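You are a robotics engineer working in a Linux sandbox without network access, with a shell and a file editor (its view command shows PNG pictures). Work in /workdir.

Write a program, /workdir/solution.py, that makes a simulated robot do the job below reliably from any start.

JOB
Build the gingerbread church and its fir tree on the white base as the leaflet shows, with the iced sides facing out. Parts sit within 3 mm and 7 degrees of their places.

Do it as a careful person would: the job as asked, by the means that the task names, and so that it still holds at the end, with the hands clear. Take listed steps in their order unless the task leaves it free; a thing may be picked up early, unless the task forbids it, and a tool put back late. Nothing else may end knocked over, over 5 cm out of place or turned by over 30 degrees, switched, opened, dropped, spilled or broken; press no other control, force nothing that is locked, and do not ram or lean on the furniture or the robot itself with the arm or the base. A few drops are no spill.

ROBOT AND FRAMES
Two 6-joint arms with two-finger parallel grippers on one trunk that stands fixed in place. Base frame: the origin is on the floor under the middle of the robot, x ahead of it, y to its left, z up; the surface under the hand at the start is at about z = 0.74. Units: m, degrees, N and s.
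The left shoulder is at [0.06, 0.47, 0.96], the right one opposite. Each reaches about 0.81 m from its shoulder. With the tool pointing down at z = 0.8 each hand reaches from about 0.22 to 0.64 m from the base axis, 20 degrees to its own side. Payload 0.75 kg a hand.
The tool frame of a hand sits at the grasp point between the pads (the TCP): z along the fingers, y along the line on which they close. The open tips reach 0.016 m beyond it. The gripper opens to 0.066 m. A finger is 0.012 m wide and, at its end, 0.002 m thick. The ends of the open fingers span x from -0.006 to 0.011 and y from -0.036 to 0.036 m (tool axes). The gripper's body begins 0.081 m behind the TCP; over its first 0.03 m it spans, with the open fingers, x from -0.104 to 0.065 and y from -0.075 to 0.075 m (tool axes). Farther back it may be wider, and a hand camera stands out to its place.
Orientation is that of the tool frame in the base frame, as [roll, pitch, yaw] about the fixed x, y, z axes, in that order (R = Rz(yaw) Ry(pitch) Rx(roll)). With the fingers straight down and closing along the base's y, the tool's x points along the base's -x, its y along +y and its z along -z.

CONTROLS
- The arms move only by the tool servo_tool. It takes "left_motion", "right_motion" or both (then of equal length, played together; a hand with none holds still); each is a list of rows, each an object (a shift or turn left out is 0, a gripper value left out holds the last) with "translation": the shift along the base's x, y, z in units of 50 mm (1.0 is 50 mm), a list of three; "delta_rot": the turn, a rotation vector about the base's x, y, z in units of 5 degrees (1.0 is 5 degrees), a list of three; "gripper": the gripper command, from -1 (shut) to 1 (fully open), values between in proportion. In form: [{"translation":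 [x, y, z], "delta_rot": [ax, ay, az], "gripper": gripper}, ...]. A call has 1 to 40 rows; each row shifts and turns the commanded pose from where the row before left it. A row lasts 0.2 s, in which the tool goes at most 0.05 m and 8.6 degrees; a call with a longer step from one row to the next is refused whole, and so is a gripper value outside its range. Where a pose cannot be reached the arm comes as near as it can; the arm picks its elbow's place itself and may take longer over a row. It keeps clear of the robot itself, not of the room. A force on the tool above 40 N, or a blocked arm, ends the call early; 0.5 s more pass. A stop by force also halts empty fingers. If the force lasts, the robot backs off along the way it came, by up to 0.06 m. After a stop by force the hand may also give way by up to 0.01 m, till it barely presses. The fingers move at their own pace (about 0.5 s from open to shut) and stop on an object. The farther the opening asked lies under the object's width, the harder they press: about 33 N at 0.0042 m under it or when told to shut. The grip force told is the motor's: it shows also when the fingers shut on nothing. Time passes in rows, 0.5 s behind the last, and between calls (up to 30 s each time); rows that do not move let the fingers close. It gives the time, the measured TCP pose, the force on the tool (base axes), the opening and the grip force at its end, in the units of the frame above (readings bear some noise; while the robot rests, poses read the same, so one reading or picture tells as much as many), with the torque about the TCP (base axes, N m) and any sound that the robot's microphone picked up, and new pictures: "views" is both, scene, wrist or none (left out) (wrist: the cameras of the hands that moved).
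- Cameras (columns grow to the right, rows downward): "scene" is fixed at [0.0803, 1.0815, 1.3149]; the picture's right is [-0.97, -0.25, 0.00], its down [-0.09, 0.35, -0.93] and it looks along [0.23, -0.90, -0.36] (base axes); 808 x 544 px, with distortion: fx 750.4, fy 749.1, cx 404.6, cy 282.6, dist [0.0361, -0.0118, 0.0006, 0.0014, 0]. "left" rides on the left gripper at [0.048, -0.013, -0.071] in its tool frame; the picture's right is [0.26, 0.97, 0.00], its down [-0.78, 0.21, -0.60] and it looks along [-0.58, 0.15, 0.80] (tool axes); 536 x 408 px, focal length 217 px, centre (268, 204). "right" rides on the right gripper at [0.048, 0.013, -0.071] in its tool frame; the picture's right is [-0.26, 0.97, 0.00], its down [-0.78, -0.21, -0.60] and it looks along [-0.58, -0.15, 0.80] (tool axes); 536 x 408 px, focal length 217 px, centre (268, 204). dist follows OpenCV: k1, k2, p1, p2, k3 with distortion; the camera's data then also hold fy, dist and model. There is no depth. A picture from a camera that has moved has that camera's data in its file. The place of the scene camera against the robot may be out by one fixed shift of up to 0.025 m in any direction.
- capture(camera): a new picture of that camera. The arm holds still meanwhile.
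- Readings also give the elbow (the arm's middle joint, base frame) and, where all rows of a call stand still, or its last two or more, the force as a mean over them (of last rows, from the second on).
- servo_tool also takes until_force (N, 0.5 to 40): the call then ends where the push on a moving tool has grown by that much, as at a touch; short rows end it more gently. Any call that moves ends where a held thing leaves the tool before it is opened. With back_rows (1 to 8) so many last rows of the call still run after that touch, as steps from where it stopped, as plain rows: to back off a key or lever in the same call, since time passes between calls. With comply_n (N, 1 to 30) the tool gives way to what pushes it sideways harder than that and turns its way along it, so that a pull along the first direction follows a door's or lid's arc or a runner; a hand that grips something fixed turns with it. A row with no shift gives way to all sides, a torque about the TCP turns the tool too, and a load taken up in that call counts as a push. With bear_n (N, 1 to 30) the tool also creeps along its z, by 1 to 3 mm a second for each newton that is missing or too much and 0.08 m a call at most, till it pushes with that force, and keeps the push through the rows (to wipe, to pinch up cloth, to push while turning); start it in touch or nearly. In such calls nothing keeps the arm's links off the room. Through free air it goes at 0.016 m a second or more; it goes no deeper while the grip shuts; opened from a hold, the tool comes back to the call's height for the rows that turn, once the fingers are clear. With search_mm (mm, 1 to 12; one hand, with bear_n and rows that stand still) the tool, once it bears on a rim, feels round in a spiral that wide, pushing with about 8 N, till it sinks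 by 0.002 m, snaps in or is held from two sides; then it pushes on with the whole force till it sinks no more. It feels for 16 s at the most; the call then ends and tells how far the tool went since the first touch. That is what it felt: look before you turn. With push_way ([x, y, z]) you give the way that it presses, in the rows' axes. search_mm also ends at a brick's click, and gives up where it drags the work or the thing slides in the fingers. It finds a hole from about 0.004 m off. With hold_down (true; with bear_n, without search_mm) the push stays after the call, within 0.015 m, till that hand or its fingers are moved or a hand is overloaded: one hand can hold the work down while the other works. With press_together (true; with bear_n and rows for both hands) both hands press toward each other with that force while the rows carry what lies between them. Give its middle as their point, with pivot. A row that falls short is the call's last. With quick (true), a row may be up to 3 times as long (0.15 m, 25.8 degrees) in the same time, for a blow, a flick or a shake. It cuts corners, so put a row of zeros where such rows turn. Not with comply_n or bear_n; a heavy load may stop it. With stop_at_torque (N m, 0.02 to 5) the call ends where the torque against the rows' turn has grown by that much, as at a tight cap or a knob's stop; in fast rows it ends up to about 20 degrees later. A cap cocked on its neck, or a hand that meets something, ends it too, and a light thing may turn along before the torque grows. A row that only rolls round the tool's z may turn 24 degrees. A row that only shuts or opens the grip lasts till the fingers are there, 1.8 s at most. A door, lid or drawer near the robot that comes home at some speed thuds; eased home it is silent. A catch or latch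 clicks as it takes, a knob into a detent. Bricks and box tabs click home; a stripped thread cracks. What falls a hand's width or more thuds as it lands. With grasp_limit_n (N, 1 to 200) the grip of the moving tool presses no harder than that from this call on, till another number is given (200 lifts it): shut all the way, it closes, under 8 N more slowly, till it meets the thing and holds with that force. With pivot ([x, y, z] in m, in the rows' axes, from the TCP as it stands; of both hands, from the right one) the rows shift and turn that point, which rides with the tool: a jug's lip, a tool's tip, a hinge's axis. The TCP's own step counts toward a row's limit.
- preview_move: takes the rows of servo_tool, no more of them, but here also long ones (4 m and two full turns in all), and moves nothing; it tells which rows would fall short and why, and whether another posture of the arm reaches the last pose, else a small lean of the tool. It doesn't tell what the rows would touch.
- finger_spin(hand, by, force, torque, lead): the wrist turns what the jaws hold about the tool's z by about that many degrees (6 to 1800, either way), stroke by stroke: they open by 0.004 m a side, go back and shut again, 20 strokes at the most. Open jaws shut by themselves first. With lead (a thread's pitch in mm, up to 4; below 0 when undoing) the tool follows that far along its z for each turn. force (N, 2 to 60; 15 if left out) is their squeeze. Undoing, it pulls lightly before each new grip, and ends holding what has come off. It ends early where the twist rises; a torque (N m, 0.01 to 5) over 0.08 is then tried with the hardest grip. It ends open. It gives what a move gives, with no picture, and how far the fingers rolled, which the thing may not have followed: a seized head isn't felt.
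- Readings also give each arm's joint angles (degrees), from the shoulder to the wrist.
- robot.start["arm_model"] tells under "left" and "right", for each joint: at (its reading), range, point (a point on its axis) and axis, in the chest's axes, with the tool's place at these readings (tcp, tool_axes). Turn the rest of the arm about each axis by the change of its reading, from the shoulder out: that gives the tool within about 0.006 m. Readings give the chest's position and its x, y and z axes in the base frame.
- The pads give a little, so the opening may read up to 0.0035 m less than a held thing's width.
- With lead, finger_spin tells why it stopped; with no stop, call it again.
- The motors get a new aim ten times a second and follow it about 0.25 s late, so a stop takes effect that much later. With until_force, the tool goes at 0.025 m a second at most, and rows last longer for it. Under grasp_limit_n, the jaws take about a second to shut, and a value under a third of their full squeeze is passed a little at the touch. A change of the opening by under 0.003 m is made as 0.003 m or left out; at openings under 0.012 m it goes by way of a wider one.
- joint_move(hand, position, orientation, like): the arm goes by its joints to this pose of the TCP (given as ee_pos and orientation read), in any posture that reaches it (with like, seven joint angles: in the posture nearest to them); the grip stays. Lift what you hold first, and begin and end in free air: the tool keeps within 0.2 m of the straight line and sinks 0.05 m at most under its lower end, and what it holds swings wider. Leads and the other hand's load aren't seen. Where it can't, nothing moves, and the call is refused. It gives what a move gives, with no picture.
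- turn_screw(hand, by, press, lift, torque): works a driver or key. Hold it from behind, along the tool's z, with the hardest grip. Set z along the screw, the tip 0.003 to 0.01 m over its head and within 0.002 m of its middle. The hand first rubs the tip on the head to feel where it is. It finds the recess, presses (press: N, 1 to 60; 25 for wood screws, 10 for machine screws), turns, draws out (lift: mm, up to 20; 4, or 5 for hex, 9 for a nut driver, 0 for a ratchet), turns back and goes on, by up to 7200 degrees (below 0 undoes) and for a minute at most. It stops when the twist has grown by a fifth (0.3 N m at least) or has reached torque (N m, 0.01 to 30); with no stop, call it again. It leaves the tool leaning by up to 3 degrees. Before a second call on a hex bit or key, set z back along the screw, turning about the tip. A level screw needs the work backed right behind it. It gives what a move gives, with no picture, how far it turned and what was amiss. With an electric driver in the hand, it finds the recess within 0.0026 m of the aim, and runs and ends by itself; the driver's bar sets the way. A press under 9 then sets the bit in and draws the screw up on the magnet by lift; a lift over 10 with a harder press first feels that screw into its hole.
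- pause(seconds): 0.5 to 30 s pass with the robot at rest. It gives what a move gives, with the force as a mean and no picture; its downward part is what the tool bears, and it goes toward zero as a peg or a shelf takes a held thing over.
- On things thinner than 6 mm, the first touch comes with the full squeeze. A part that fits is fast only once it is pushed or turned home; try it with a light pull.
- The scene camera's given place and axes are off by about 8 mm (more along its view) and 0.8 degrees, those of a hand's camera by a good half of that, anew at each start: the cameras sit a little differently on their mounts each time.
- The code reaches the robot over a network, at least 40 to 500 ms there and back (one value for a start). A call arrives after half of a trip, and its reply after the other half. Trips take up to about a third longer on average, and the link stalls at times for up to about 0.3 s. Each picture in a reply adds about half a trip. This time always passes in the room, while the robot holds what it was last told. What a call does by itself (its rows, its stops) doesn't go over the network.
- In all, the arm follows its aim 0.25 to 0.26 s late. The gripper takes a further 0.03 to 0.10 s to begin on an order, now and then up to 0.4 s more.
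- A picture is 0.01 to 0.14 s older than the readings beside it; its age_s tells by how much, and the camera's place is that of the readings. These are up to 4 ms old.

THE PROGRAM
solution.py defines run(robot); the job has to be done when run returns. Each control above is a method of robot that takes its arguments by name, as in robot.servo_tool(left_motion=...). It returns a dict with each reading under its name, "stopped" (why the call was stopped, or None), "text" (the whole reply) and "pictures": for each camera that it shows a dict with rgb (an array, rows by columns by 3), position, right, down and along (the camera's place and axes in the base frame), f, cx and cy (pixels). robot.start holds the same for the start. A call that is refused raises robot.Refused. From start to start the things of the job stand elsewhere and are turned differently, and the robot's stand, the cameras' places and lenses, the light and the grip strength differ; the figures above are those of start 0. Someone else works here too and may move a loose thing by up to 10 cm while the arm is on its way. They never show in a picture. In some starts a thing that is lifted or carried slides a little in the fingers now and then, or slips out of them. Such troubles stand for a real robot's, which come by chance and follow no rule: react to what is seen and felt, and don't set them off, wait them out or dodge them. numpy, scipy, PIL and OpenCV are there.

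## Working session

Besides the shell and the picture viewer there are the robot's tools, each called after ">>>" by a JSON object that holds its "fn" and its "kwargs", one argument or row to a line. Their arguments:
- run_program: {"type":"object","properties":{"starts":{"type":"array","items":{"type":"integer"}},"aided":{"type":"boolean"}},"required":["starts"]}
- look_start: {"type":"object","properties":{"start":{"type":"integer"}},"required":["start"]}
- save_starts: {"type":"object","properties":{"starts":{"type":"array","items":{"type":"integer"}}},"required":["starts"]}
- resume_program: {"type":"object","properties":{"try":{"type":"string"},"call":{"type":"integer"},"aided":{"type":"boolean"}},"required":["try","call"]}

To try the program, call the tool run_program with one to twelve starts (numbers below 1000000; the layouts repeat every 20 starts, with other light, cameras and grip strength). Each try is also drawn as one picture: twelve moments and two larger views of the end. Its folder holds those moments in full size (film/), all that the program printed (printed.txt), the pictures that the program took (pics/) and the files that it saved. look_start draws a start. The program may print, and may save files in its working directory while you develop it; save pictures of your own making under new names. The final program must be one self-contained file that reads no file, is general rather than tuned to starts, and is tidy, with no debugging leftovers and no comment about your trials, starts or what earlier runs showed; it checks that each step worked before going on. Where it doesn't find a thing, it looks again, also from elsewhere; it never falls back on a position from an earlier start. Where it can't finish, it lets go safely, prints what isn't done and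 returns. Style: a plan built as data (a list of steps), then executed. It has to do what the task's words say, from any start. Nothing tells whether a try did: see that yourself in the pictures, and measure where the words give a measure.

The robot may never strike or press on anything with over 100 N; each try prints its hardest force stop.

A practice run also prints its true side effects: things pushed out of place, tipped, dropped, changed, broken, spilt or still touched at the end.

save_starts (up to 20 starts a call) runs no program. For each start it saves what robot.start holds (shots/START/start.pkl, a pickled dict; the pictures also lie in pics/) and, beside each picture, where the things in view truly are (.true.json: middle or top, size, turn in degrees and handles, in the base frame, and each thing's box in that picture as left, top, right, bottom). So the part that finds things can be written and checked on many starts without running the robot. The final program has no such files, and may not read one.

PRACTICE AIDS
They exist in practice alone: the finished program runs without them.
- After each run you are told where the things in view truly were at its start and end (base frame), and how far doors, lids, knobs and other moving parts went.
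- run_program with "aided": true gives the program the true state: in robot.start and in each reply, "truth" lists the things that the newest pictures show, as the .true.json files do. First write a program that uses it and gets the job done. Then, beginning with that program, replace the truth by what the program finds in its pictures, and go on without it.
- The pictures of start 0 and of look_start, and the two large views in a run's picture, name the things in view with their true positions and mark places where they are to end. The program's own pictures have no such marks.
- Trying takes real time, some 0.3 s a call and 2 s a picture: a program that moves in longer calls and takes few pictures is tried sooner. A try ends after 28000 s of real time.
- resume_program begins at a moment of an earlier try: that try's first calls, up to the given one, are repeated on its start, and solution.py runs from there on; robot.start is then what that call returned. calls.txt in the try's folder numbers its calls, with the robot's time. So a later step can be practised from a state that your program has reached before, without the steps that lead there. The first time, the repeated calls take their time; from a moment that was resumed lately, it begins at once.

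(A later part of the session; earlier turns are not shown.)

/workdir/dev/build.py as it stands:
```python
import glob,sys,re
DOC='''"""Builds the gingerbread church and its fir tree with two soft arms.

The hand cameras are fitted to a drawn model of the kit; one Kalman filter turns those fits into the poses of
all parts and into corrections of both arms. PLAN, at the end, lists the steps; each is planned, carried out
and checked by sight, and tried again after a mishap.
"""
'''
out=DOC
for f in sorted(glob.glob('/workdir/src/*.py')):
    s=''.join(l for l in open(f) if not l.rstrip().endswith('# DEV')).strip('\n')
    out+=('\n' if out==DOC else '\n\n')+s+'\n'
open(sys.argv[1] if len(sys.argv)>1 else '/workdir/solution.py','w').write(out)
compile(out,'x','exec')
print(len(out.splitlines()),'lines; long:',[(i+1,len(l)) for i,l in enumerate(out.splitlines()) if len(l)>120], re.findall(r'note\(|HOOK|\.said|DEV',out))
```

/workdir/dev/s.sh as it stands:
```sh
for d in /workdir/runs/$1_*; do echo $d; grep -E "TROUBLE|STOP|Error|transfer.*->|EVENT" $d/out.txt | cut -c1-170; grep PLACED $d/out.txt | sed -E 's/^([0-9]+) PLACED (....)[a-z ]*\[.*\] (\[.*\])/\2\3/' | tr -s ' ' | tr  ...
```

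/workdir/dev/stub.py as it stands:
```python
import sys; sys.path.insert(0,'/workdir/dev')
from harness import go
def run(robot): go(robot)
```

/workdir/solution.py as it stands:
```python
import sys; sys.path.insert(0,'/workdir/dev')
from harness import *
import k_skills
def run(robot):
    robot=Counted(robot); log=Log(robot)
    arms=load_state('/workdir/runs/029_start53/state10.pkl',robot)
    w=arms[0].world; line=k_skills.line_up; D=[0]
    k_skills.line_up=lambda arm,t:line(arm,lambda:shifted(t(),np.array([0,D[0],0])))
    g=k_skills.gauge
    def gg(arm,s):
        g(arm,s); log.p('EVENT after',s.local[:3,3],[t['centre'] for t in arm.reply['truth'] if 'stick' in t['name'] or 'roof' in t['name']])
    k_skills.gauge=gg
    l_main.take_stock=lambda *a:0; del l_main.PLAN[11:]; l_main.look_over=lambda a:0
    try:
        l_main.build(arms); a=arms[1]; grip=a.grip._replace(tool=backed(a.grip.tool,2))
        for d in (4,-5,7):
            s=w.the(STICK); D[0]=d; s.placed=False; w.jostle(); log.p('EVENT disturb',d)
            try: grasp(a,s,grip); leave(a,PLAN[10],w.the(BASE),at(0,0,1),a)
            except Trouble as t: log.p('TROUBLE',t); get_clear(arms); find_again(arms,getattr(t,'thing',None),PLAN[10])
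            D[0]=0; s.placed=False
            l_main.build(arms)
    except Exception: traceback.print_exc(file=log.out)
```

>>> {"fn": "resume_program", "kwargs": {
  "try": "029_start53",
  "call": 256,
  "aided": true
}}

```text
start 53: the program ran to its end; ended at 921 s after 103 calls; force stops 0; side effects: none; picture: runs/033_start53/film.png
truly, at the start (base frame, m): gingerbread gable wall middle [0.58, -0.32, 0.802], turned -90.0 degrees; gingerbread gable wall middle [0.58, -0.465, 0.802], turned -90.0 degrees; gingerbread long wall middle [0.49, -0.335, 0.785], turned -90.0 degrees; gingerbread long wall middle [0.49, -0.475, 0.785], turned -90.0 degrees; gingerbread narrow tower wall middle [0.58, 0.29, 0.813], turned -90.0 degrees; gingerbread narrow tower wall middle [0.58, 0.205, 0.813], turned -90.0 degrees; gingerbread wide tower wall middle [0.58, 0.115, 0.813], turned -90.0 degrees; gingerbread wide tower wall middle [0.475, 0.275, 0.813], turned -90.0 degrees; gingerbread spire foot middle [0.475, 0.12, 0.779], turned -90.0 degrees; gingerbread spire top middle [0.475, 0.195, 0.804], turned -90.0 degrees; gingerbread fir tree foot middle [0.365, 0.16, 0.777], turned -90.0 degrees; gingerbread fir tree top middle [0.365, 0.26, 0.787], turned -90.0 degrees; gingerbread roof middle [0.35, -0.2, 0.762], turned -90.0 degrees; gingerbread roof middle [0.35, -0.01, 0.762], turned -90.0 degrees; peppermint stick middle [0.345, -0.43, 0.763], turned -90.0 degrees; gingerbread tower lid middle [0.408, -0.449, 0.757], turned 142.0 degrees
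truly, at the end (base frame, m): gingerbread gable wall middle [0.51, -0.219, 0.808], turned 0.0 degrees; gingerbread gable wall middle [0.51, -0.097, 0.808], turned -180.0 degrees; gingerbread long wall middle [0.469, -0.157, 0.791], turned -90.0 degrees; gingerbread narrow tower wall middle [0.511, -0.073, 0.819], turned 1.0 degrees; gingerbread narrow tower wall middle [0.51, -0.027, 0.819], turned -180.0 degrees; gingerbread wide tower wall middle [0.484, -0.05, 0.819], turned -90.0 degrees; gingerbread wide tower wall middle [0.536, -0.05, 0.819], turned 90.0 degrees; gingerbread spire foot middle [0.475, 0.12, 0.779], turned -90.0 degrees; gingerbread spire top middle [0.475, 0.195, 0.804], turned -90.0 degrees; gingerbread fir tree foot middle [0.365, 0.16, 0.777], turned -90.0 degrees; gingerbread fir tree top middle [0.365, 0.26, 0.787], turned -90.0 degrees; gingerbread roof middle [0.475, -0.158, 0.85], turned -90.0 degrees; gingerbread roof middle [0.545, -0.156, 0.85], turned -90.0 degrees; peppermint stick middle [0.51, -0.158, 0.867], turned 90.0 degrees; gingerbread tower lid middle [0.408, -0.449, 0.757], turned 142.0 degrees; slotted church base middle [0.51, -0.1, 0.759], turned -90.0 degrees
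```

```bash
cd /workdir; grep -vE " line " runs/033_start53/out.txt | cut -c1-170 | head -120
```

```text
256 transfer 1.5 peppermint stick right [0. 0. 3.] t10
257 #0 r t686/7 peppermint stick 459 0.69 4539 0.99 | 0.81 0.69 0.70
258 #1 r t690/13 peppermint stick 474 0.51 7539 0.93 | 0.69 0.51 0.53
258 grasp [-1.17 0.27 -0.19 | -0.29 0.26 -0.35]
259 STOP False stopped in row 2 (right hand): the held thing left the tool; the commanded pose is now the measured one time: 693.6
left_ee_pos: [0.5023, -0.0272, 0.9405]
left_orientation: [-178.0, -58.1, -102.0]
left_wrist_force: [-10.2, 7.5, -0.6]
left_mean force: [-2.64, 1.76, 1.05]
left_ft_torque: [-0.08, -0.08, 0.2]
left_grip_width: 0.0661
left_grip_force: 0.0
left_joint angles: [35.0, 54.0, 0.0, 44.1, 58.5, 64.
259 shut 1.75 8.40 17.90
260 #2 r t696/26 peppermint stick 392 0.60 6656 0.94 | 0.81 0.60 0.63
261 #3 r t704/42 peppermint stick 393 0.68 6908 0.93 | 0.86 0.68 0.70
264 #4 r t714/60 peppermint stick 207 0.67 7049 0.93 | 0.81 0.67 0.60
264 above [2.37 0.07 15.90 | -0.06 0.15 -0.15]
269 #5 r t723/80 peppermint stick 481 0.75 4494 0.98 | 0.88 0.75 0.74
270 #6 r t727/86 peppermint stick 461 0.75 2608 1.00 | 0.91
270 gauge [ 58.1  -0.1 116.5]
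270 #7 r t727/86 peppermint stick 462 0.77 2606 1.00 | 0.91
270 EVENT after [ 58.1  -0.1 116.4] [[0.475, -0.158, 0.85], [0.545, -0.158, 0.85], [0.51, -0.158, 0.867]]
270 PLACED peppermint stick [0.12 -0.15 -0.38 | -0.15 0.00 -0.15] [-0.1 -0.1 -0.4]
270 EVENT disturb 4
271 #8 r t730/93 peppermint stick 462 0.73 4420 0.98 | 0.88 0.73 0.73
272 #9 r t734/99 peppermint stick 511 0.67 7274 0.94 | 0.80 0.67 0.67
272 grasp [0.76 0.34 2.86 | -0.12 -0.02 -0.13]
274 shut 1.75 9.10 4.20
280 #10 r t746/123 peppermint stick 478 0.70 4404 0.98 | 0.83 0.70 0.69
281 #11 r t750/129 peppermint stick 464 0.73 2710 1.00 | 0.87
281 gauge [ 54.2  -0.1 116.6]
281 #12 r t750/129 peppermint stick 455 0.75 2706 1.00 | 0.88
281 EVENT after [ 54.2  -0.1 116.5] [[0.474, -0.158, 0.852], [0.545, -0.157, 0.85], [0.51, -0.154, 0.867]]
281 PLACED peppermint stick [-3.80 -0.13 -0.25 | -0.15 -0.04 0.06] [-0.1  3.8 -0.3]
281 EVENT strayed peppermint stick [-0.1  3.6 -0.1]
282 #13 r t753/133 peppermint stick 449 0.77 2690 1.00 | 0.89
282 gauge [ 55.2  -0.2 116.7]
282 #14 r t753/133 peppermint stick 454 0.76 2689 1.00 | 0.90
282 EVENT after [ 54.2  -0.2 116.7] [[0.474, -0.158, 0.852], [0.545, -0.157, 0.85], [0.51, -0.154, 0.867]]
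283 #15 r t756/140 peppermint stick 456 0.74 4445 0.98 | 0.86 0.74 0.74
284 #16 r t760/147 peppermint stick 498 0.70 7304 0.93 | 0.77 0.70 0.74
284 grasp [1.13 -0.54 2.44 | -0.18 0.07 -0.35]
286 shut 1.75 9.10 3.90
292 #17 r t773/168 peppermint stick 459 0.71 4385 0.97 | 0.84 0.71 0.73
293 #18 r t777/173 peppermint stick 442 0.79 2611 1.00 | 0.89
293 gauge [ 57.7  -0.7 116.5]
293 #19 r t777/174 peppermint stick 438 0.81 2607 1.00 | 0.90
293 EVENT after [ 57.6  -0.7 116.5] [[0.475, -0.158, 0.85], [0.545, -0.157, 0.85], [0.51, -0.158, 0.867]]
293 PLACED peppermint stick [-0.35 -0.70 -0.33 | -0.17 0.07 0.05] [-0.7  0.4 -0.3]
293 EVENT disturb -5
294 #20 r t781/180 peppermint stick 456 0.69 4414 0.98 | 0.90 0.69 0.73
295 #21 r t785/187 peppermint stick 508 0.67 7331 0.94 | 0.81 0.67 0.66
295 grasp [-1.31 -0.18 2.26 | 0.05 0.16 -0.04]
297 shut 1.75 9.10 3.60
303 #22 r t798/214 peppermint stick 471 0.74 4391 0.98 | 0.88 0.74 0.75
304 #23 r t802/219 peppermint stick 463 0.79 2624 1.00 | 0.91
304 gauge [ 63.4   0.1 116.5]
304 #24 r t802/219 peppermint stick 460 0.80 2621 1.00 | 0.92
304 EVENT after [ 63.    0.1 116.5] [[0.476, -0.157, 0.85], [0.546, -0.157, 0.85], [0.511, -0.163, 0.867]]
304 PLACED peppermint stick [4.96 0.08 -0.29 | -0.12 0.03 0.07] [ 0.1 -5.  -0.3]
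304 EVENT strayed peppermint stick [ 0.1 -4.8 -0.1]
305 #25 r t804/222 peppermint stick 457 0.81 2616 1.00 | 0.92
305 gauge [ 62.3   0.  116.6]
305 #26 r t804/223 peppermint stick 460 0.81 2615 1.00 | 0.92
305 EVENT after [ 62.8   0.  116.6] [[0.476, -0.157, 0.85], [0.546, -0.157, 0.85], [0.511, -0.163, 0.867]]
306 #27 r t808/229 peppermint stick 450 0.75 4523 0.97 | 0.89 0.75 0.74
307 #28 r t812/236 peppermint stick 533 0.75 7348 0.93 | 0.76 0.75 0.75 0.73
307 grasp [-0.10 -1.30 1.61 | -0.30 0.17 -0.05]
309 shut 1.75 9.50 5.20
316 #29 r t826/268 peppermint stick 446 0.71 4470 0.97 | 0.89 0.71 0.71
317 #30 r t830/274 peppermint stick 458 0.81 2664 1.00 | 0.91
317 gauge [ 57.6  -0.1 116.5]
317 #31 r t830/274 peppermint stick 461 0.83 2664 1.00 | 0.91
317 EVENT after [ 57.5  -0.1 116.5] [[0.475, -0.154, 0.85], [0.545, -0.156, 0.85], [0.51, -0.158, 0.867]]
317 PLACED peppermint stick [-0.46 -0.11 -0.30 | -0.08 -0.03 0.24] [-0.1  0.5 -0.3]
317 EVENT strayed roof [0.6 3.8 0.1]
318 #32 r t836/282 roof 3084 0.85 26488 0.98 | 0.81
319 #33 r t838/285 roof 3041 0.85 26149 0.97 | 0.79
320 #34 r t841/291 roof 3383 0.69 37724 0.96 | 0.70 0.69 0.71
320 grasp [-0.67 1.24 -0.40 | -0.31 0.06 0.08]
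321 shut 4.30 18.60 16.60
323 shut 4.66 18.60 19.40
324 #35 r t849/311 roof 3351 0.63 36841 0.96 | 0.69 0.63 0.68
328 #36 r t856/330 roof 3006 0.84 26618 0.97 | 0.78
328 PLACED roof [0.30 0.25 -0.20 | -0.61 -0.15 0.02] [ 0.4 -0.3  0.1]
328 EVENT disturb 7
329 #37 r t861/338 peppermint stick 465 0.69 4462 0.97 | 0.90 0.69 0.70
330 #38 r t866/346 peppermint stick 511 0.65 7518 0.94 | 0.79 0.65 0.66
330 grasp [0.14 0.25 0.75 | -0.05 0.06 -0.36]
331 shut 1.75 9.90 3.20
333 shut 1.93 9.10 5.10
345 #39 r t886/400 peppermint stick 499 0.68 4411 0.98 | 0.89 0.68 0.75
346 #40 r t890/406 peppermint stick 454 0.79 2635 1.00 | 0.91
346 gauge [ 57.2  -0.4 116.4]
346 #41 r t890/406 peppermint stick 456 0.79 2634 1.00 | 0.91
346 EVENT after [ 56.2  -0.4 116.4] [[0.475, -0.156, 0.85], [0.545, -0.156, 0.85], [0.51, -0.156, 0.867]]
346 PLACED peppermint stick [-1.78 -0.44 -0.38 | -0.14 0.05 0.02] [-0.4  1.8 -0.4]
346 EVENT strayed roof [0.2 2.5 0.1]
347 #42 r t896/414 roof 3076 0.82 26768 0.97 | 0.83
348 #43 r t898/416 roof 3061 0.85 26485 0.97 | 0.81
349 #44 r t900/421 roof 3366 0.68 35407 0.96 | 0.70 0.68 0.69
349 grasp [-2.91 1.90 0.56 | -0.15 0.18 -0.14]
351 shut 4.30 18.60 17.50
352 #45 r t906/434 roof 3326 0.66 36411 0.95 | 0.71 0.66 0.70
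356 #46 r t912/451 roof 3285 0.66 36280 0.95 | 0.70 0.66 0.68 0.68
358 #47 r t918/464 roof 2988 0.85 26941 0.97 | 0.80
358 PLACED roof [-0.40 0.23 -0.17 | -0.63 -0.10 -0.07] [0.4 0.4 0.1]
358 EVENT strayed roof [-0.6  1.8  0.6]
359 #48 r t921/469 roof 2642 0.91 21164 0.99 | 0.74
```

```bash
cd /workdir && cp -r src /tmp/src_033 && python dev/build.py /tmp/solution_033.py; cp dev/stub.py solution.py; nproc; free -g | head -2; df -h /workdir | tail -1
```

```text
2328 lines; long: [] []
2
               total        used        free      shared  buff/cache   available
Mem:               3           0           3           0           0           3
/dev/vda        252G  8.8G   73G  11% /
```

>>> {"fn": "run_program", "kwargs": {
  "starts": [21,24,26,28,31,35,36,39],
  "aided": true
}}

```text
start 21: the program ran to its end; ended at 1620 s after 350 calls; force stops 0; side effects: none; picture: runs/034_start21/film.png
truly, at the start (base frame, m): gingerbread gable wall middle [0.48, -0.17, 0.802], turned -90.0 degrees; gingerbread gable wall middle [0.48, -0.315, 0.802], turned -90.0 degrees; gingerbread long wall middle [0.39, -0.185, 0.785], turned -90.0 degrees; gingerbread long wall middle [0.39, -0.325, 0.785], turned -90.0 degrees; gingerbread narrow tower wall middle [0.48, 0.44, 0.813], turned -90.0 degrees; gingerbread narrow tower wall middle [0.48, 0.355, 0.813], turned -90.0 degrees; gingerbread wide tower wall middle [0.48, 0.265, 0.813], turned -90.0 degrees; gingerbread wide tower wall middle [0.375, 0.425, 0.813], turned -90.0 degrees; gingerbread spire foot middle [0.375, 0.27, 0.779], turned -90.0 degrees; gingerbread spire top middle [0.375, 0.345, 0.804], turned -90.0 degrees; gingerbread fir tree foot middle [0.265, 0.31, 0.777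], turned -90.0 degrees; gingerbread fir tree top middle [0.265, 0.41, 0.787], turned -90.0 degrees; gingerbread roof middle [0.25, -0.05, 0.762], turned -90.0 degrees; gingerbread roof middle [0.25, 0.14, 0.762], turned -90.0 degrees; peppermint stick middle [0.245, -0.28, 0.763], turned -90.0 degrees; gingerbread tower lid middle [0.331, -0.229, 0.757], turned 100.0 degrees
truly, at the end (base frame, m): gingerbread gable wall middle [0.41, -0.069, 0.808], turned 0.0 degrees; gingerbread gable wall middle [0.41, 0.053, 0.808], turned -180.0 degrees; gingerbread long wall middle [0.369, -0.008, 0.791], turned -90.0 degrees; gingerbread narrow tower wall middle [0.41, 0.123, 0.819], turned -180.0 degrees; gingerbread narrow tower wall middle [0.41, 0.077, 0.819], turned 0.0 degrees; gingerbread wide tower wall middle [0.384, 0.099, 0.819], turned -90.0 degrees; gingerbread wide tower wall middle [0.436, 0.1, 0.819], turned 90.0 degrees; gingerbread spire foot middle [0.375, 0.27, 0.779], turned -90.0 degrees; gingerbread spire top middle [0.375, 0.345, 0.804], turned -90.0 degrees; gingerbread fir tree foot middle [0.265, 0.31, 0.777], turned -90.0 degrees; gingerbread fir tree top middle [0.265, 0.41, 0.787], turned -90.0 degrees; gingerbread roof middle [0.375, -0.007, 0.85], turned -90.0 degrees; gingerbread roof middle [0.445, -0.009, 0.85], turned 90.0 degrees; peppermint stick middle [0.41, -0.005, 0.866], turned 90.0 degrees; gingerbread tower lid middle [0.331, -0.229, 0.757], turned 100.0 degrees
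Mishap: the peppermint stick slipped out of the fingers.
Mishap: the peppermint stick slipped out of the fingers.
Mishap: the peppermint stick is nowhere to be seen.
Mishap: the peppermint stick is nowhere to be seen.
Mishap: the peppermint stick is nowhere to be seen.
Mishap: the peppermint stick is nowhere to be seen.
Stopped: the peppermint stick is nowhere to be seen. Not in place: peppermint stick, tower lid, fir tree foot, spire foot, fir tree top, spire top

start 24: the program ran to its end; ended at 1158 s after 591 calls; force stops 0; side effects: none; picture: runs/034_start24/film.png
truly, at the start (base frame, m): gingerbread gable wall middle [0.53, -0.17, 0.802], turned -90.0 degrees; gingerbread gable wall middle [0.53, -0.315, 0.802], turned -90.0 degrees; gingerbread long wall middle [0.44, -0.185, 0.785], turned -90.0 degrees; gingerbread long wall middle [0.44, -0.325, 0.785], turned -90.0 degrees; gingerbread narrow tower wall middle [0.53, 0.44, 0.813], turned -90.0 degrees; gingerbread narrow tower wall middle [0.53, 0.355, 0.813], turned -90.0 degrees; gingerbread wide tower wall middle [0.53, 0.265, 0.813], turned -90.0 degrees; gingerbread wide tower wall middle [0.425, 0.425, 0.813], turned -90.0 degrees; gingerbread spire foot middle [0.425, 0.27, 0.779], turned -90.0 degrees; gingerbread spire top middle [0.425, 0.345, 0.804], turned -90.0 degrees; gingerbread fir tree foot middle [0.315, 0.31, 0.777], turned -90.0 degrees; gingerbread fir tree top middle [0.315, 0.41, 0.787], turned -90.0 degrees; gingerbread roof middle [0.3, -0.05, 0.762], turned -90.0 degrees; gingerbread roof middle [0.3, 0.14, 0.762], turned -90.0 degrees; peppermint stick middle [0.295, -0.28, 0.763], turned -90.0 degrees; gingerbread tower lid middle [0.379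, -0.314, 0.757], turned 62.0 degrees
truly, at the end (base frame, m): gingerbread gable wall middle [0.462, -0.071, 0.808], turned 0.0 degrees; gingerbread gable wall middle [0.463, 0.051, 0.808], turned 179.0 degrees; gingerbread long wall middle [0.421, -0.01, 0.791], turned -90.0 degrees; gingerbread long wall middle [0.503, -0.01, 0.791], turned 90.0 degrees; gingerbread narrow tower wall middle [0.531, 0.44, 0.813], turned -90.0 degrees; gingerbread narrow tower wall middle [0.463, 0.075, 0.819], turned 0.0 degrees; gingerbread wide tower wall middle [0.531, 0.265, 0.813], turned -90.0 degrees; gingerbread wide tower wall middle [0.425, 0.424, 0.813], turned 90.0 degrees; gingerbread spire foot middle [0.426, 0.27, 0.779], turned -90.0 degrees; gingerbread spire top middle [0.426, 0.345, 0.804], turned -90.0 degrees; gingerbread fir tree foot middle [0.316, 0.31, 0.777], turned -90.0 degrees; gingerbread fir tree top middle [0.316, 0.41, 0.787], turned -90.0 degrees; gingerbread roof middle [0.3, -0.05, 0.762], turned -90.0 degrees; gingerbread roof middle [0.3, 0.14, 0.762], turned -90.0 degrees; peppermint stick middle [0.295, -0.28, 0.763], turned -90.0 degrees; gingerbread tower lid middle [0.379, -0.314, 0.757], turned 62.0 degrees
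Mishap: the narrow tower wall does not go into its place.
Mishap: the narrow tower wall does not go into its place.
Mishap: the narrow tower wall does not go into its place.
Mishap: the narrow tower wall does not go into its place.
Mishap: the narrow tower wall does not go into its place.
Mishap: the narrow tower wall does not go into its place.
Stopped: the narrow tower wall does not go into its place. Not in place: narrow tower wall, wide tower wall, wide tower wall, roof, roof, peppermint stick, tower lid, fir tree foot, spire foot, fir tree top, spire top

start 26: the program ran to its end; ended at 1004 s after 383 calls; force stops 0; side effects: none; picture: runs/034_start26/film.png
truly, at the start (base frame, m): gingerbread gable wall middle [0.53, -0.17, 0.802], turned -90.0 degrees; gingerbread gable wall middle [0.53, -0.315, 0.802], turned -90.0 degrees; gingerbread long wall middle [0.44, -0.185, 0.785], turned -90.0 degrees; gingerbread long wall middle [0.44, -0.325, 0.785], turned -90.0 degrees; gingerbread narrow tower wall middle [0.53, 0.44, 0.813], turned -90.0 degrees; gingerbread narrow tower wall middle [0.53, 0.355, 0.813], turned -90.0 degrees; gingerbread wide tower wall middle [0.53, 0.265, 0.813], turned -90.0 degrees; gingerbread wide tower wall middle [0.425, 0.425, 0.813], turned -90.0 degrees; gingerbread spire foot middle [0.425, 0.27, 0.779], turned -90.0 degrees; gingerbread spire top middle [0.425, 0.345, 0.804], turned -90.0 degrees; gingerbread fir tree foot middle [0.315, 0.31, 0.777], turned -90.0 degrees; gingerbread fir tree top middle [0.315, 0.41, 0.787], turned -90.0 degrees; gingerbread roof middle [0.3, -0.05, 0.762], turned -90.0 degrees; gingerbread roof middle [0.3, 0.14, 0.762], turned -90.0 degrees; peppermint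 stick middle [0.295, -0.28, 0.763], turned -90.0 degrees; gingerbread tower lid middle [0.355, -0.294, 0.757], turned -151.0 degrees
truly, at the end (base frame, m): gingerbread gable wall middle [0.46, -0.069, 0.808], turned 0.0 degrees; gingerbread gable wall middle [0.461, 0.053, 0.808], turned 180.0 degrees; gingerbread long wall middle [0.419, -0.008, 0.791], turned -90.0 degrees; gingerbread narrow tower wall middle [0.461, 0.077, 0.819], turned 0.0 degrees; gingerbread narrow tower wall middle [0.46, 0.123, 0.819], turned -180.0 degrees; gingerbread wide tower wall middle [0.434, 0.1, 0.819], turned -90.0 degrees; gingerbread wide tower wall middle [0.486, 0.099, 0.819], turned 90.0 degrees; gingerbread spire foot middle [0.46, 0.1, 0.912], turned 180.0 degrees; gingerbread spire top middle [0.46, 0.1, 0.945], turned 90.0 degrees; gingerbread fir tree foot middle [0.415, 0.162, 0.783], turned 180.0 degrees; gingerbread fir tree top middle [0.415, 0.161, 0.805], turned 91.0 degrees; gingerbread roof middle [0.495, -0.008, 0.85], turned -90.0 degrees; gingerbread roof middle [0.425, -0.008, 0.85], turned 90.0 degrees; peppermint stick middle [0.46, -0.008, 0.867], turned 90.0 degrees; gingerbread tower lid middle [0.46, 0.099, 0.883], turned 90.0 degrees

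start 28: the program ran to its end; ended at 951 s after 328 calls; force stops 0; side effects: none; picture: runs/034_start28/film.png
truly, at the start (base frame, m): gingerbread gable wall middle [0.53, -0.27, 0.802], turned -90.0 degrees; gingerbread gable wall middle [0.53, -0.415, 0.802], turned -90.0 degrees; gingerbread long wall middle [0.44, -0.285, 0.785], turned -90.0 degrees; gingerbread long wall middle [0.44, -0.425, 0.785], turned -90.0 degrees; gingerbread narrow tower wall middle [0.53, 0.34, 0.813], turned -90.0 degrees; gingerbread narrow tower wall middle [0.53, 0.255, 0.813], turned -90.0 degrees; gingerbread wide tower wall middle [0.53, 0.165, 0.813], turned -90.0 degrees; gingerbread wide tower wall middle [0.425, 0.325, 0.813], turned -90.0 degrees; gingerbread spire foot middle [0.425, 0.17, 0.779], turned -90.0 degrees; gingerbread spire top middle [0.425, 0.245, 0.804], turned -90.0 degrees; gingerbread fir tree foot middle [0.315, 0.21, 0.777], turned -90.0 degrees; gingerbread fir tree top middle [0.315, 0.31, 0.787], turned -90.0 degrees; gingerbread roof middle [0.3, -0.15, 0.762], turned -90.0 degrees; gingerbread roof middle [0.3, 0.04, 0.762], turned -90.0 degrees; peppermint stick middle [0.295, -0.38, 0.763], turned -90.0 degrees; gingerbread tower lid middle [0.353, -0.355, 0.757], turned -154.0 degrees
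truly, at the end (base frame, m): gingerbread gable wall middle [0.46, -0.169, 0.808], turned 0.0 degrees; gingerbread gable wall middle [0.46, -0.047, 0.808], turned -180.0 degrees; gingerbread long wall middle [0.419, -0.108, 0.791], turned -90.0 degrees; gingerbread narrow tower wall middle [0.46, 0.023, 0.819], turned -180.0 degrees; gingerbread wide tower wall middle [0.434, 0.0, 0.819], turned -89.0 degrees; gingerbread wide tower wall middle [0.486, 0.0, 0.819], turned 90.0 degrees; gingerbread spire foot middle [0.46, -0.001, 0.912], turned -180.0 degrees; gingerbread spire top middle [0.46, 0.0, 0.946], turned -90.0 degrees; gingerbread fir tree foot middle [0.415, 0.062, 0.783], turned 180.0 degrees; gingerbread fir tree top middle [0.416, 0.061, 0.805], turned 90.0 degrees; gingerbread roof middle [0.495, -0.108, 0.85], turned -90.0 degrees; gingerbread roof middle [0.425, -0.108, 0.85], turned 90.0 degrees; peppermint stick middle [0.46, -0.109, 0.867], turned 90.0 degrees; gingerbread tower lid middle [0.461, -0.001, 0.883], turned 90.0 degrees

start 31: the program ran to its end; ended at 1018 s after 370 calls; force stops 0; side effects: none; picture: runs/034_start31/film.png
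truly, at the start (base frame, m): gingerbread gable wall middle [0.53, -0.17, 0.802], turned -90.0 degrees; gingerbread gable wall middle [0.53, -0.315, 0.802], turned -90.0 degrees; gingerbread long wall middle [0.44, -0.185, 0.785], turned -90.0 degrees; gingerbread long wall middle [0.44, -0.325, 0.785], turned -90.0 degrees; gingerbread narrow tower wall middle [0.53, 0.44, 0.813], turned -90.0 degrees; gingerbread narrow tower wall middle [0.53, 0.355, 0.813], turned -90.0 degrees; gingerbread wide tower wall middle [0.53, 0.265, 0.813], turned -90.0 degrees; gingerbread wide tower wall middle [0.425, 0.425, 0.813], turned -90.0 degrees; gingerbread spire foot middle [0.425, 0.27, 0.779], turned -90.0 degrees; gingerbread spire top middle [0.425, 0.345, 0.804], turned -90.0 degrees; gingerbread fir tree foot middle [0.315, 0.31, 0.777], turned -90.0 degrees; gingerbread fir tree top middle [0.315, 0.41, 0.787], turned -90.0 degrees; gingerbread roof middle [0.3, -0.05, 0.762], turned -90.0 degrees; gingerbread roof middle [0.3, 0.14, 0.762], turned -90.0 degrees; peppermint stick middle [0.295, -0.28, 0.763], turned -90.0 degrees; gingerbread tower lid middle [0.383, -0.272, 0.757], turned -24.0 degrees
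truly, at the end (base frame, m): gingerbread gable wall middle [0.46, -0.069, 0.808], turned 0.0 degrees; gingerbread gable wall middle [0.46, 0.053, 0.808], turned 180.0 degrees; gingerbread long wall middle [0.419, -0.008, 0.791], turned -90.0 degrees; gingerbread narrow tower wall middle [0.461, 0.077, 0.819], turned 0.0 degrees; gingerbread narrow tower wall middle [0.461, 0.123, 0.819], turned 180.0 degrees; gingerbread wide tower wall middle [0.434, 0.099, 0.819], turned -90.0 degrees; gingerbread wide tower wall middle [0.486, 0.099, 0.819], turned 90.0 degrees; gingerbread spire foot middle [0.46, 0.1, 0.912], turned -180.0 degrees; gingerbread spire top middle [0.46, 0.1, 0.946], turned 90.0 degrees; gingerbread fir tree foot middle [0.415, 0.162, 0.783], turned -180.0 degrees; gingerbread fir tree top middle [0.415, 0.161, 0.805], turned 91.0 degrees; gingerbread roof middle [0.495, -0.007, 0.85], turned -90.0 degrees; gingerbread roof middle [0.425, -0.009, 0.85], turned 90.0 degrees; peppermint stick middle [0.46, -0.008, 0.867], turned 90.0 degrees; gingerbread tower lid middle [0.46, 0.1, 0.883], turned 90.0 degrees

start 35: the program ran to its end; ended at 946 s after 360 calls; force stops 0; side effects: none; picture: runs/034_start35/film.png
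truly, at the start (base frame, m): gingerbread gable wall middle [0.53, -0.27, 0.802], turned -90.0 degrees; gingerbread gable wall middle [0.53, -0.415, 0.802], turned -90.0 degrees; gingerbread long wall middle [0.44, -0.285, 0.785], turned -90.0 degrees; gingerbread long wall middle [0.44, -0.425, 0.785], turned -90.0 degrees; gingerbread narrow tower wall middle [0.53, 0.34, 0.813], turned -90.0 degrees; gingerbread narrow tower wall middle [0.53, 0.255, 0.813], turned -90.0 degrees; gingerbread wide tower wall middle [0.53, 0.165, 0.813], turned -90.0 degrees; gingerbread wide tower wall middle [0.425, 0.325, 0.813], turned -90.0 degrees; gingerbread spire foot middle [0.425, 0.17, 0.779], turned -90.0 degrees; gingerbread spire top middle [0.425, 0.245, 0.804], turned -90.0 degrees; gingerbread fir tree foot middle [0.315, 0.21, 0.777], turned -90.0 degrees; gingerbread fir tree top middle [0.315, 0.31, 0.787], turned -90.0 degrees; gingerbread roof middle [0.3, -0.15, 0.762], turned -90.0 degrees; gingerbread roof middle [0.3, 0.04, 0.762], turned -90.0 degrees; peppermint stick middle [0.295, -0.38, 0.763], turned -90.0 degrees; gingerbread tower lid middle [0.37, -0.351, 0.757], turned -100.0 degrees
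truly, at the end (base frame, m): gingerbread gable wall middle [0.46, -0.169, 0.808], turned 0.0 degrees; gingerbread gable wall middle [0.46, -0.047, 0.808], turned 180.0 degrees; gingerbread long wall middle [0.419, -0.109, 0.791], turned -90.0 degrees; gingerbread narrow tower wall middle [0.461, -0.023, 0.819], turned 0.0 degrees; gingerbread narrow tower wall middle [0.46, 0.023, 0.82], turned -180.0 degrees; gingerbread wide tower wall middle [0.434, 0.0, 0.819], turned -90.0 degrees; gingerbread wide tower wall middle [0.486, 0.0, 0.819], turned 90.0 degrees; gingerbread spire foot middle [0.461, -0.001, 0.912], turned -180.0 degrees; gingerbread spire top middle [0.46, 0.0, 0.945], turned -90.0 degrees; gingerbread fir tree foot middle [0.415, 0.062, 0.783], turned -180.0 degrees; gingerbread fir tree top middle [0.415, 0.062, 0.805], turned 90.0 degrees; gingerbread roof middle [0.495, -0.108, 0.85], turned 90.0 degrees; gingerbread roof middle [0.425, -0.107, 0.85], turned 90.0 degrees; peppermint stick middle [0.46, -0.108, 0.867], turned 90.0 degrees; gingerbread tower lid middle [0.46, -0.001, 0.883], turned 90.0 degrees
Mishap: the fir tree top slipped out of the fingers.

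start 36: the program ran to its end; ended at 1074 s after 373 calls; force stops 0; side effects: none; picture: runs/034_start36/film.png
truly, at the start (base frame, m): gingerbread gable wall middle [0.48, -0.22, 0.802], turned -90.0 degrees; gingerbread gable wall middle [0.48, -0.365, 0.802], turned -90.0 degrees; gingerbread long wall middle [0.39, -0.235, 0.785], turned -90.0 degrees; gingerbread long wall middle [0.39, -0.375, 0.785], turned -90.0 degrees; gingerbread narrow tower wall middle [0.48, 0.39, 0.813], turned -90.0 degrees; gingerbread narrow tower wall middle [0.48, 0.305, 0.813], turned -90.0 degrees; gingerbread wide tower wall middle [0.48, 0.215, 0.813], turned -90.0 degrees; gingerbread wide tower wall middle [0.375, 0.375, 0.813], turned -90.0 degrees; gingerbread spire foot middle [0.375, 0.22, 0.779], turned -90.0 degrees; gingerbread spire top middle [0.375, 0.295, 0.804], turned -90.0 degrees; gingerbread fir tree foot middle [0.265, 0.26, 0.777], turned -90.0 degrees; gingerbread fir tree top middle [0.265, 0.36, 0.787], turned -90.0 degrees; gingerbread roof middle [0.25, -0.1, 0.762], turned -90.0 degrees; gingerbread roof middle [0.25, 0.09, 0.762], turned -90.0 degrees; peppermint stick middle [0.245, -0.33, 0.763], turned -90.0 degrees; gingerbread tower lid middle [0.325, -0.259, 0.757], turned 37.0 degrees
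truly, at the end (base frame, m): gingerbread gable wall middle [0.41, -0.12, 0.808], turned 0.0 degrees; gingerbread gable wall middle [0.41, 0.003, 0.808], turned 180.0 degrees; gingerbread long wall middle [0.369, -0.059, 0.791], turned -90.0 degrees; gingerbread narrow tower wall middle [0.411, 0.026, 0.819], turned 0.0 degrees; gingerbread narrow tower wall middle [0.411, 0.072, 0.819], turned -180.0 degrees; gingerbread wide tower wall middle [0.385, 0.05, 0.819], turned -90.0 degrees; gingerbread wide tower wall middle [0.436, 0.05, 0.819], turned 90.0 degrees; gingerbread spire foot middle [0.41, 0.05, 0.912], turned -180.0 degrees; gingerbread spire top middle [0.411, 0.05, 0.945], turned 90.0 degrees; gingerbread fir tree foot middle [0.366, 0.111, 0.783], turned 180.0 degrees; gingerbread fir tree top middle [0.367, 0.111, 0.805], turned 90.0 degrees; gingerbread roof middle [0.445, -0.059, 0.85], turned 90.0 degrees; gingerbread roof middle [0.375, -0.058, 0.85], turned 90.0 degrees; peppermint stick middle [0.41, -0.059, 0.867], turned 90.0 degrees; gingerbread tower lid middle [0.411, 0.049, 0.883], turned -90.0 degrees
Mishap: the long wall has moved.

start 39: the program ran to its end; ended at 938 s after 371 calls; force stops 0; side effects: none; picture: runs/034_start39/film.png
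truly, at the start (base frame, m): gingerbread gable wall middle [0.58, -0.22, 0.802], turned -90.0 degrees; gingerbread gable wall middle [0.58, -0.365, 0.802], turned -90.0 degrees; gingerbread long wall middle [0.49, -0.235, 0.785], turned -90.0 degrees; gingerbread long wall middle [0.49, -0.375, 0.785], turned -90.0 degrees; gingerbread narrow tower wall middle [0.58, 0.39, 0.813], turned -90.0 degrees; gingerbread narrow tower wall middle [0.58, 0.305, 0.813], turned -90.0 degrees; gingerbread wide tower wall middle [0.58, 0.215, 0.813], turned -90.0 degrees; gingerbread wide tower wall middle [0.475, 0.375, 0.813], turned -90.0 degrees; gingerbread spire foot middle [0.475, 0.22, 0.779], turned -90.0 degrees; gingerbread spire top middle [0.475, 0.295, 0.804], turned -90.0 degrees; gingerbread fir tree foot middle [0.365, 0.26, 0.777], turned -90.0 degrees; gingerbread fir tree top middle [0.365, 0.36, 0.787], turned -90.0 degrees; gingerbread roof middle [0.35, -0.1, 0.762], turned -90.0 degrees; gingerbread roof middle [0.35, 0.09, 0.762], turned -90.0 degrees; peppermint stick middle [0.345, -0.33, 0.763], turned -90.0 degrees; gingerbread tower lid middle [0.422, -0.292, 0.757], turned -29.0 degrees
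truly, at the end (base frame, m): gingerbread gable wall middle [0.511, -0.119, 0.808], turned 0.0 degrees; gingerbread gable wall middle [0.51, 0.003, 0.808], turned -180.0 degrees; gingerbread long wall middle [0.469, -0.059, 0.791], turned -90.0 degrees; gingerbread narrow tower wall middle [0.51, 0.073, 0.819], turned -179.0 degrees; gingerbread wide tower wall middle [0.484, 0.05, 0.819], turned -90.0 degrees; gingerbread wide tower wall middle [0.536, 0.05, 0.819], turned 90.0 degrees; gingerbread spire foot middle [0.511, 0.049, 0.912], turned -180.0 degrees; gingerbread spire top middle [0.51, 0.05, 0.945], turned -90.0 degrees; gingerbread fir tree foot middle [0.465, 0.112, 0.783], turned 180.0 degrees; gingerbread fir tree top middle [0.465, 0.111, 0.805], turned 90.0 degrees; gingerbread roof middle [0.475, -0.058, 0.85], turned -90.0 degrees; gingerbread roof middle [0.545, -0.059, 0.85], turned -90.0 degrees; peppermint stick middle [0.51, -0.058, 0.867], turned 90.0 degrees; gingerbread tower lid middle [0.51, 0.049, 0.883], turned 90.0 degrees
```

```bash
cd /workdir; N=$(ls runs | tail -1 | cut -c1-3); bash dev/s.sh $N
```

```text
/workdir/runs/034_start21
160 transfer 5.4 roof left [ 0.  0. 18.] t10 -> left [ 0.  0. 18.] t40 at [256. 187. 748.]
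201 STOP False stopped in row 3 (right hand): the held thing left the tool; the commanded pose is now the measured one time: 676.8
202 TROUBLE the peppermint stick slipped out of the fingers
211 STOP False stopped in row 3 (right hand): the held thing left the tool; the commanded pose is now the measured one time: 714.9
228 EVENT strayed peppermint stick [ 0.4  2.6 -0.2]
234 TROUBLE the peppermint stick slipped out of the fingers
274 TROUBLE the peppermint stick is nowhere to be seen
299 TROUBLE the peppermint stick is nowhere to be seen
324 TROUBLE the peppermint stick is nowhere to be seen
349 TROUBLE the peppermint stick is nowhere to be seen
gabl[-0.4 0.1 -0.2] gabl[0.6 0.2 0.1] long[ 0. -1.6 -0.1] long[-0.1 -0.1 -0.3] narr[ 0.1 0.5 -0.9] narr[-0.2 -0. -0.2] wide[ 0.3 -0.5 -0.8] wide[ 0.1 -0.3 -0.7] roof[-0.5 -0.6 0.4] roof[0.1 0.3 0.4] pepp[ 0.4 2.7 -0.4] 
349 seen peppermint stick [ 189.9 -337.7  762.5] [ 0. -0.  1.] -86 0.25 0
349 TROUBLE the peppermint stick is nowhere to be seen
/workdir/runs/034_start24
213 TROUBLE the narrow tower wall does not go into its place
290 TROUBLE the narrow tower wall does not go into its place
368 TROUBLE the narrow tower wall does not go into its place
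439 TROUBLE the narrow tower wall does not go into its place
507 TROUBLE the narrow tower wall does not go into its place
577 TROUBLE the narrow tower wall does not go into its place
gabl[ 0.4 -0.3 -0. ] gabl[ 0.6 0.2 -0.1] long[-0.1 0.3 -0.8] long[-0.4 -0.4 -0.1] narr[ 0.7 0.3 -0.8] 
588 seen [-0.61 0.14 -0.60 | 0.22 -0.05 -0.00]
590 #166 l t1152/3026 narrow tower wall 424 0.55 2185 0.95 | 0.69 0.55 0.56 0.40
/workdir/runs/034_start26
245 transfer 6.3 tower lid right [ 0.  0. 12.] t0 -> left [ 0.  0. 12.] t10 at [291.  -7. 749.]
gabl[ 0.5 0.4 -0.6] gabl[ 0.3 0.4 -0.6] long[ 0.1 0.4 -0.6] long[ 0.3 0.2 -0.2] narr[ 0.2 0.1 -0.8] narr[ 0.3 -0.2 -0.5] wide[ 0.2 -0.7 -0.8] wide[ 0. -0.3 -0.6] roof[0.1 0.1 0. ] roof[ 0.5 -0.1 0.2] pepp[ 0. 0.6 -0.1] towe[ 0.2 0.4 -0.2] fir [ 0.6 -0.2 -0.6] spir[-0.2 0.1 0.3] fir [ 0.5 -0.5 -0.5] spir[-0.1 0.4 0. ] 
382 #146 r t1000/2215 gable wall 724 0.85 5386 0.89 | 0.86
382 over base 7890 0.99 0.80 peppermint stick 978 1.00 0.66 tower lid 430 1.00 0.66 roof 2203 0.91 0
/workdir/runs/034_start28
242 EVENT strayed peppermint stick [-0.  -1.9 -0. ]
gabl[-0.5 -0.1 -0.4] gabl[ 0.3 0.3 -1. ] long[-0.2 0.6 -0.3] long[ 0.3 -0.1 -1. ] narr[ 0.2 0.5 -0.5] narr[ 0.8 -0.2 -0.3] wide[-0.4 -0. -0.4] wide[ 0. -0.1 -0.6] roof[-0.4 0.1 0.2] roof[ 0.3 -0. 0.3] pepp[-0.2 -1. -0.3] towe[-0.1 0.5 -0.2] fir [ 0.6 -0. -0.2] spir[ 0.7 0.7 -0.6] fir [ 0.7 -0.6 -0.4] spir[-0.3 -0.2 0.3] 
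327 #140 r t946/2122 gable wall 753 0.86 5513 0.91 | 0.86
327 over base 8015 0.97 0.81 roof 6719 0.97 0.94 peppermint stick 1006 0.99 0.58 roof 2505 0.91 0.62
/workdir/runs/034_start31
176 transfer 5.1 roof right [ 0.  0. 18.] t0 -> right [ 0.  0. 18.] t50 at [ 282. -101.  750.]
246 transfer 6.3 tower lid right [ 0.  0. 12.] t0 -> left [ 0.  0. 12.] t10 at [291. -11. 750.]
gabl[ 0.1 0.4 -0.5] gabl[-0.1 -0.4 -0.2] long[-0.4 -0.4 -0.7] long[ 0.8 0.6 -0.4] narr[ 0.3 0.4 -1. ] narr[ 0.5 -0.1 -0.4] wide[ 0. -0.8 -0.6] wide[ 0.2 -0.3 -0.7] roof[-0.5 0.8 0.2] roof[ 0.2 -1.1 0.2] pepp[-0.2 0.2 -0.3] towe[-0.1 0.2 0.2] fir [ 0.8 0.4 -0.3] spir[ 0.4 0.2 -0.1] fir [ 0.3 -0.3 -0.4] spir[-0.3 0.7 0.2] 
369 #150 r t1014/2202 gable wall 753 0.88 5542 0.89 | 0.86
369 over base 7954 0.97 0.77 peppermint stick 971 1.00 0.46 roof 6632 0.98 0.91 tower lid 383 1.00 0
/workdir/runs/034_start35
223 STOP False stopped in row 3 (right hand): the held thing left the tool; the commanded pose is now the measured one time: 570.6
304 STOP False stopped in row 3 (left hand): the held thing left the tool; the commanded pose is now the measured one time: 773.7
305 TROUBLE the fir tree top slipped out of the fingers
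327 EVENT strayed tower lid [-1.9 -0.3 -0. ]
gabl[-0.3 -0.1 -0.5] gabl[-0.4 0.1 -0.6] long[-0.2 0.9 -0.5] long[-0.3 -0.5 -0.5] narr[-0. -0. -0.4] narr[-0. 0.2 -0.1] wide[ 0.2 -0.5 -0.7] wide[-0.4 -0.3 -0.6] roof[-0.6 0.5 0.4] roof[0.2 0.7 0.3] pepp[-0.3 0.7 -0.1] towe[-0.3 -0.1 -0.3] fir [ 0.1 -0.1 0.1] spir[ 0.1 0.1 -0.6] fir [-0.2 -0.7 -1.3] spir[-0.2 -0.3 0.3] 
359 #149 r t942/2206 gable wall 769 0.85 5687 0.88 | 0.82
359 over base 7871 0.97 0.83 roof 2583 0.90 0.67 peppermint stick 961 1.00 0.14 roof 6605 0.96 0.93 
/workdir/runs/034_start36
60 TROUBLE the long wall has moved
324 STOP False stopped in row 3 (left hand): the held thing left the tool; the commanded pose is now the measured one time: 923.5
367 EVENT strayed tower lid [ 2.3 -0.   0.2]
gabl[ 0.4 0.3 -0.4] gabl[ 0. 0.1 -0.2] long[-1.2 -2.4 1. ] long[ 0.1 -0.7 -0.9] narr[0.1 0.5 0.1] narr[0.8 0.1 0.2] wide[ 0.2 0.1 -1. ] wide[ 0.1 -0.2 -0.5] roof[-0.2 -0. 0.2] roof[0.2 1. 0.6] pepp[-0. 0.2 -0.2] towe[-0.4 0. 0.3] fir [ 0.9 0.1 -0.2] spir[ 0.8 -0.1 0.3] fir [ 0.9 -0.7 -0.1] spir[0.1 0.5 0.5] 
372 #151 r t1070/2374 gable wall 773 0.89 5603 0.90 | 0.84
372 over base 7626 0.97 0.78 roof 6724 0.97 0.92 tower lid 406 0.93 0.33 roof 2531 0.92 0.68 fir tre
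/workdir/runs/034_start39
233 transfer 6.8 tower lid right [ 0.  0. 12.] t0 -> left [ 0.  0. 12.] t30 at [340. -53. 749.]
gabl[ 0.6 0.4 -0.9] gabl[ 0.6 0.3 -0.8] long[-0.3 0.6 -0.9] long[ 0. -0.1 -0.3] narr[ 0.4 0.3 -0.4] narr[ 0.6 -0.3 -0.3] wide[-0. -0.9 -0.4] wide[ 0.5 -0.2 -0.7] roof[ 0.2 -0.7 0.1] roof[0.7 0.2 0.3] pepp[ 0.2 0.1 -0.1] towe[-0.4 -0. -0.4] fir [ 0.4 0. -0.8] spir[ 0. -0.8 -0.5] fir [-0.3 -0.5 -1.1] spir[0.5 0. 1. ] 
370 #144 r t934/2155 gable wall 772 0.89 5831 0.89 | 0.87
370 over base 8164 0.97 0.79 peppermint stick 1038 0.99 0.51 roof 6820 0.97 0.95 tower lid 242 0.98 
```

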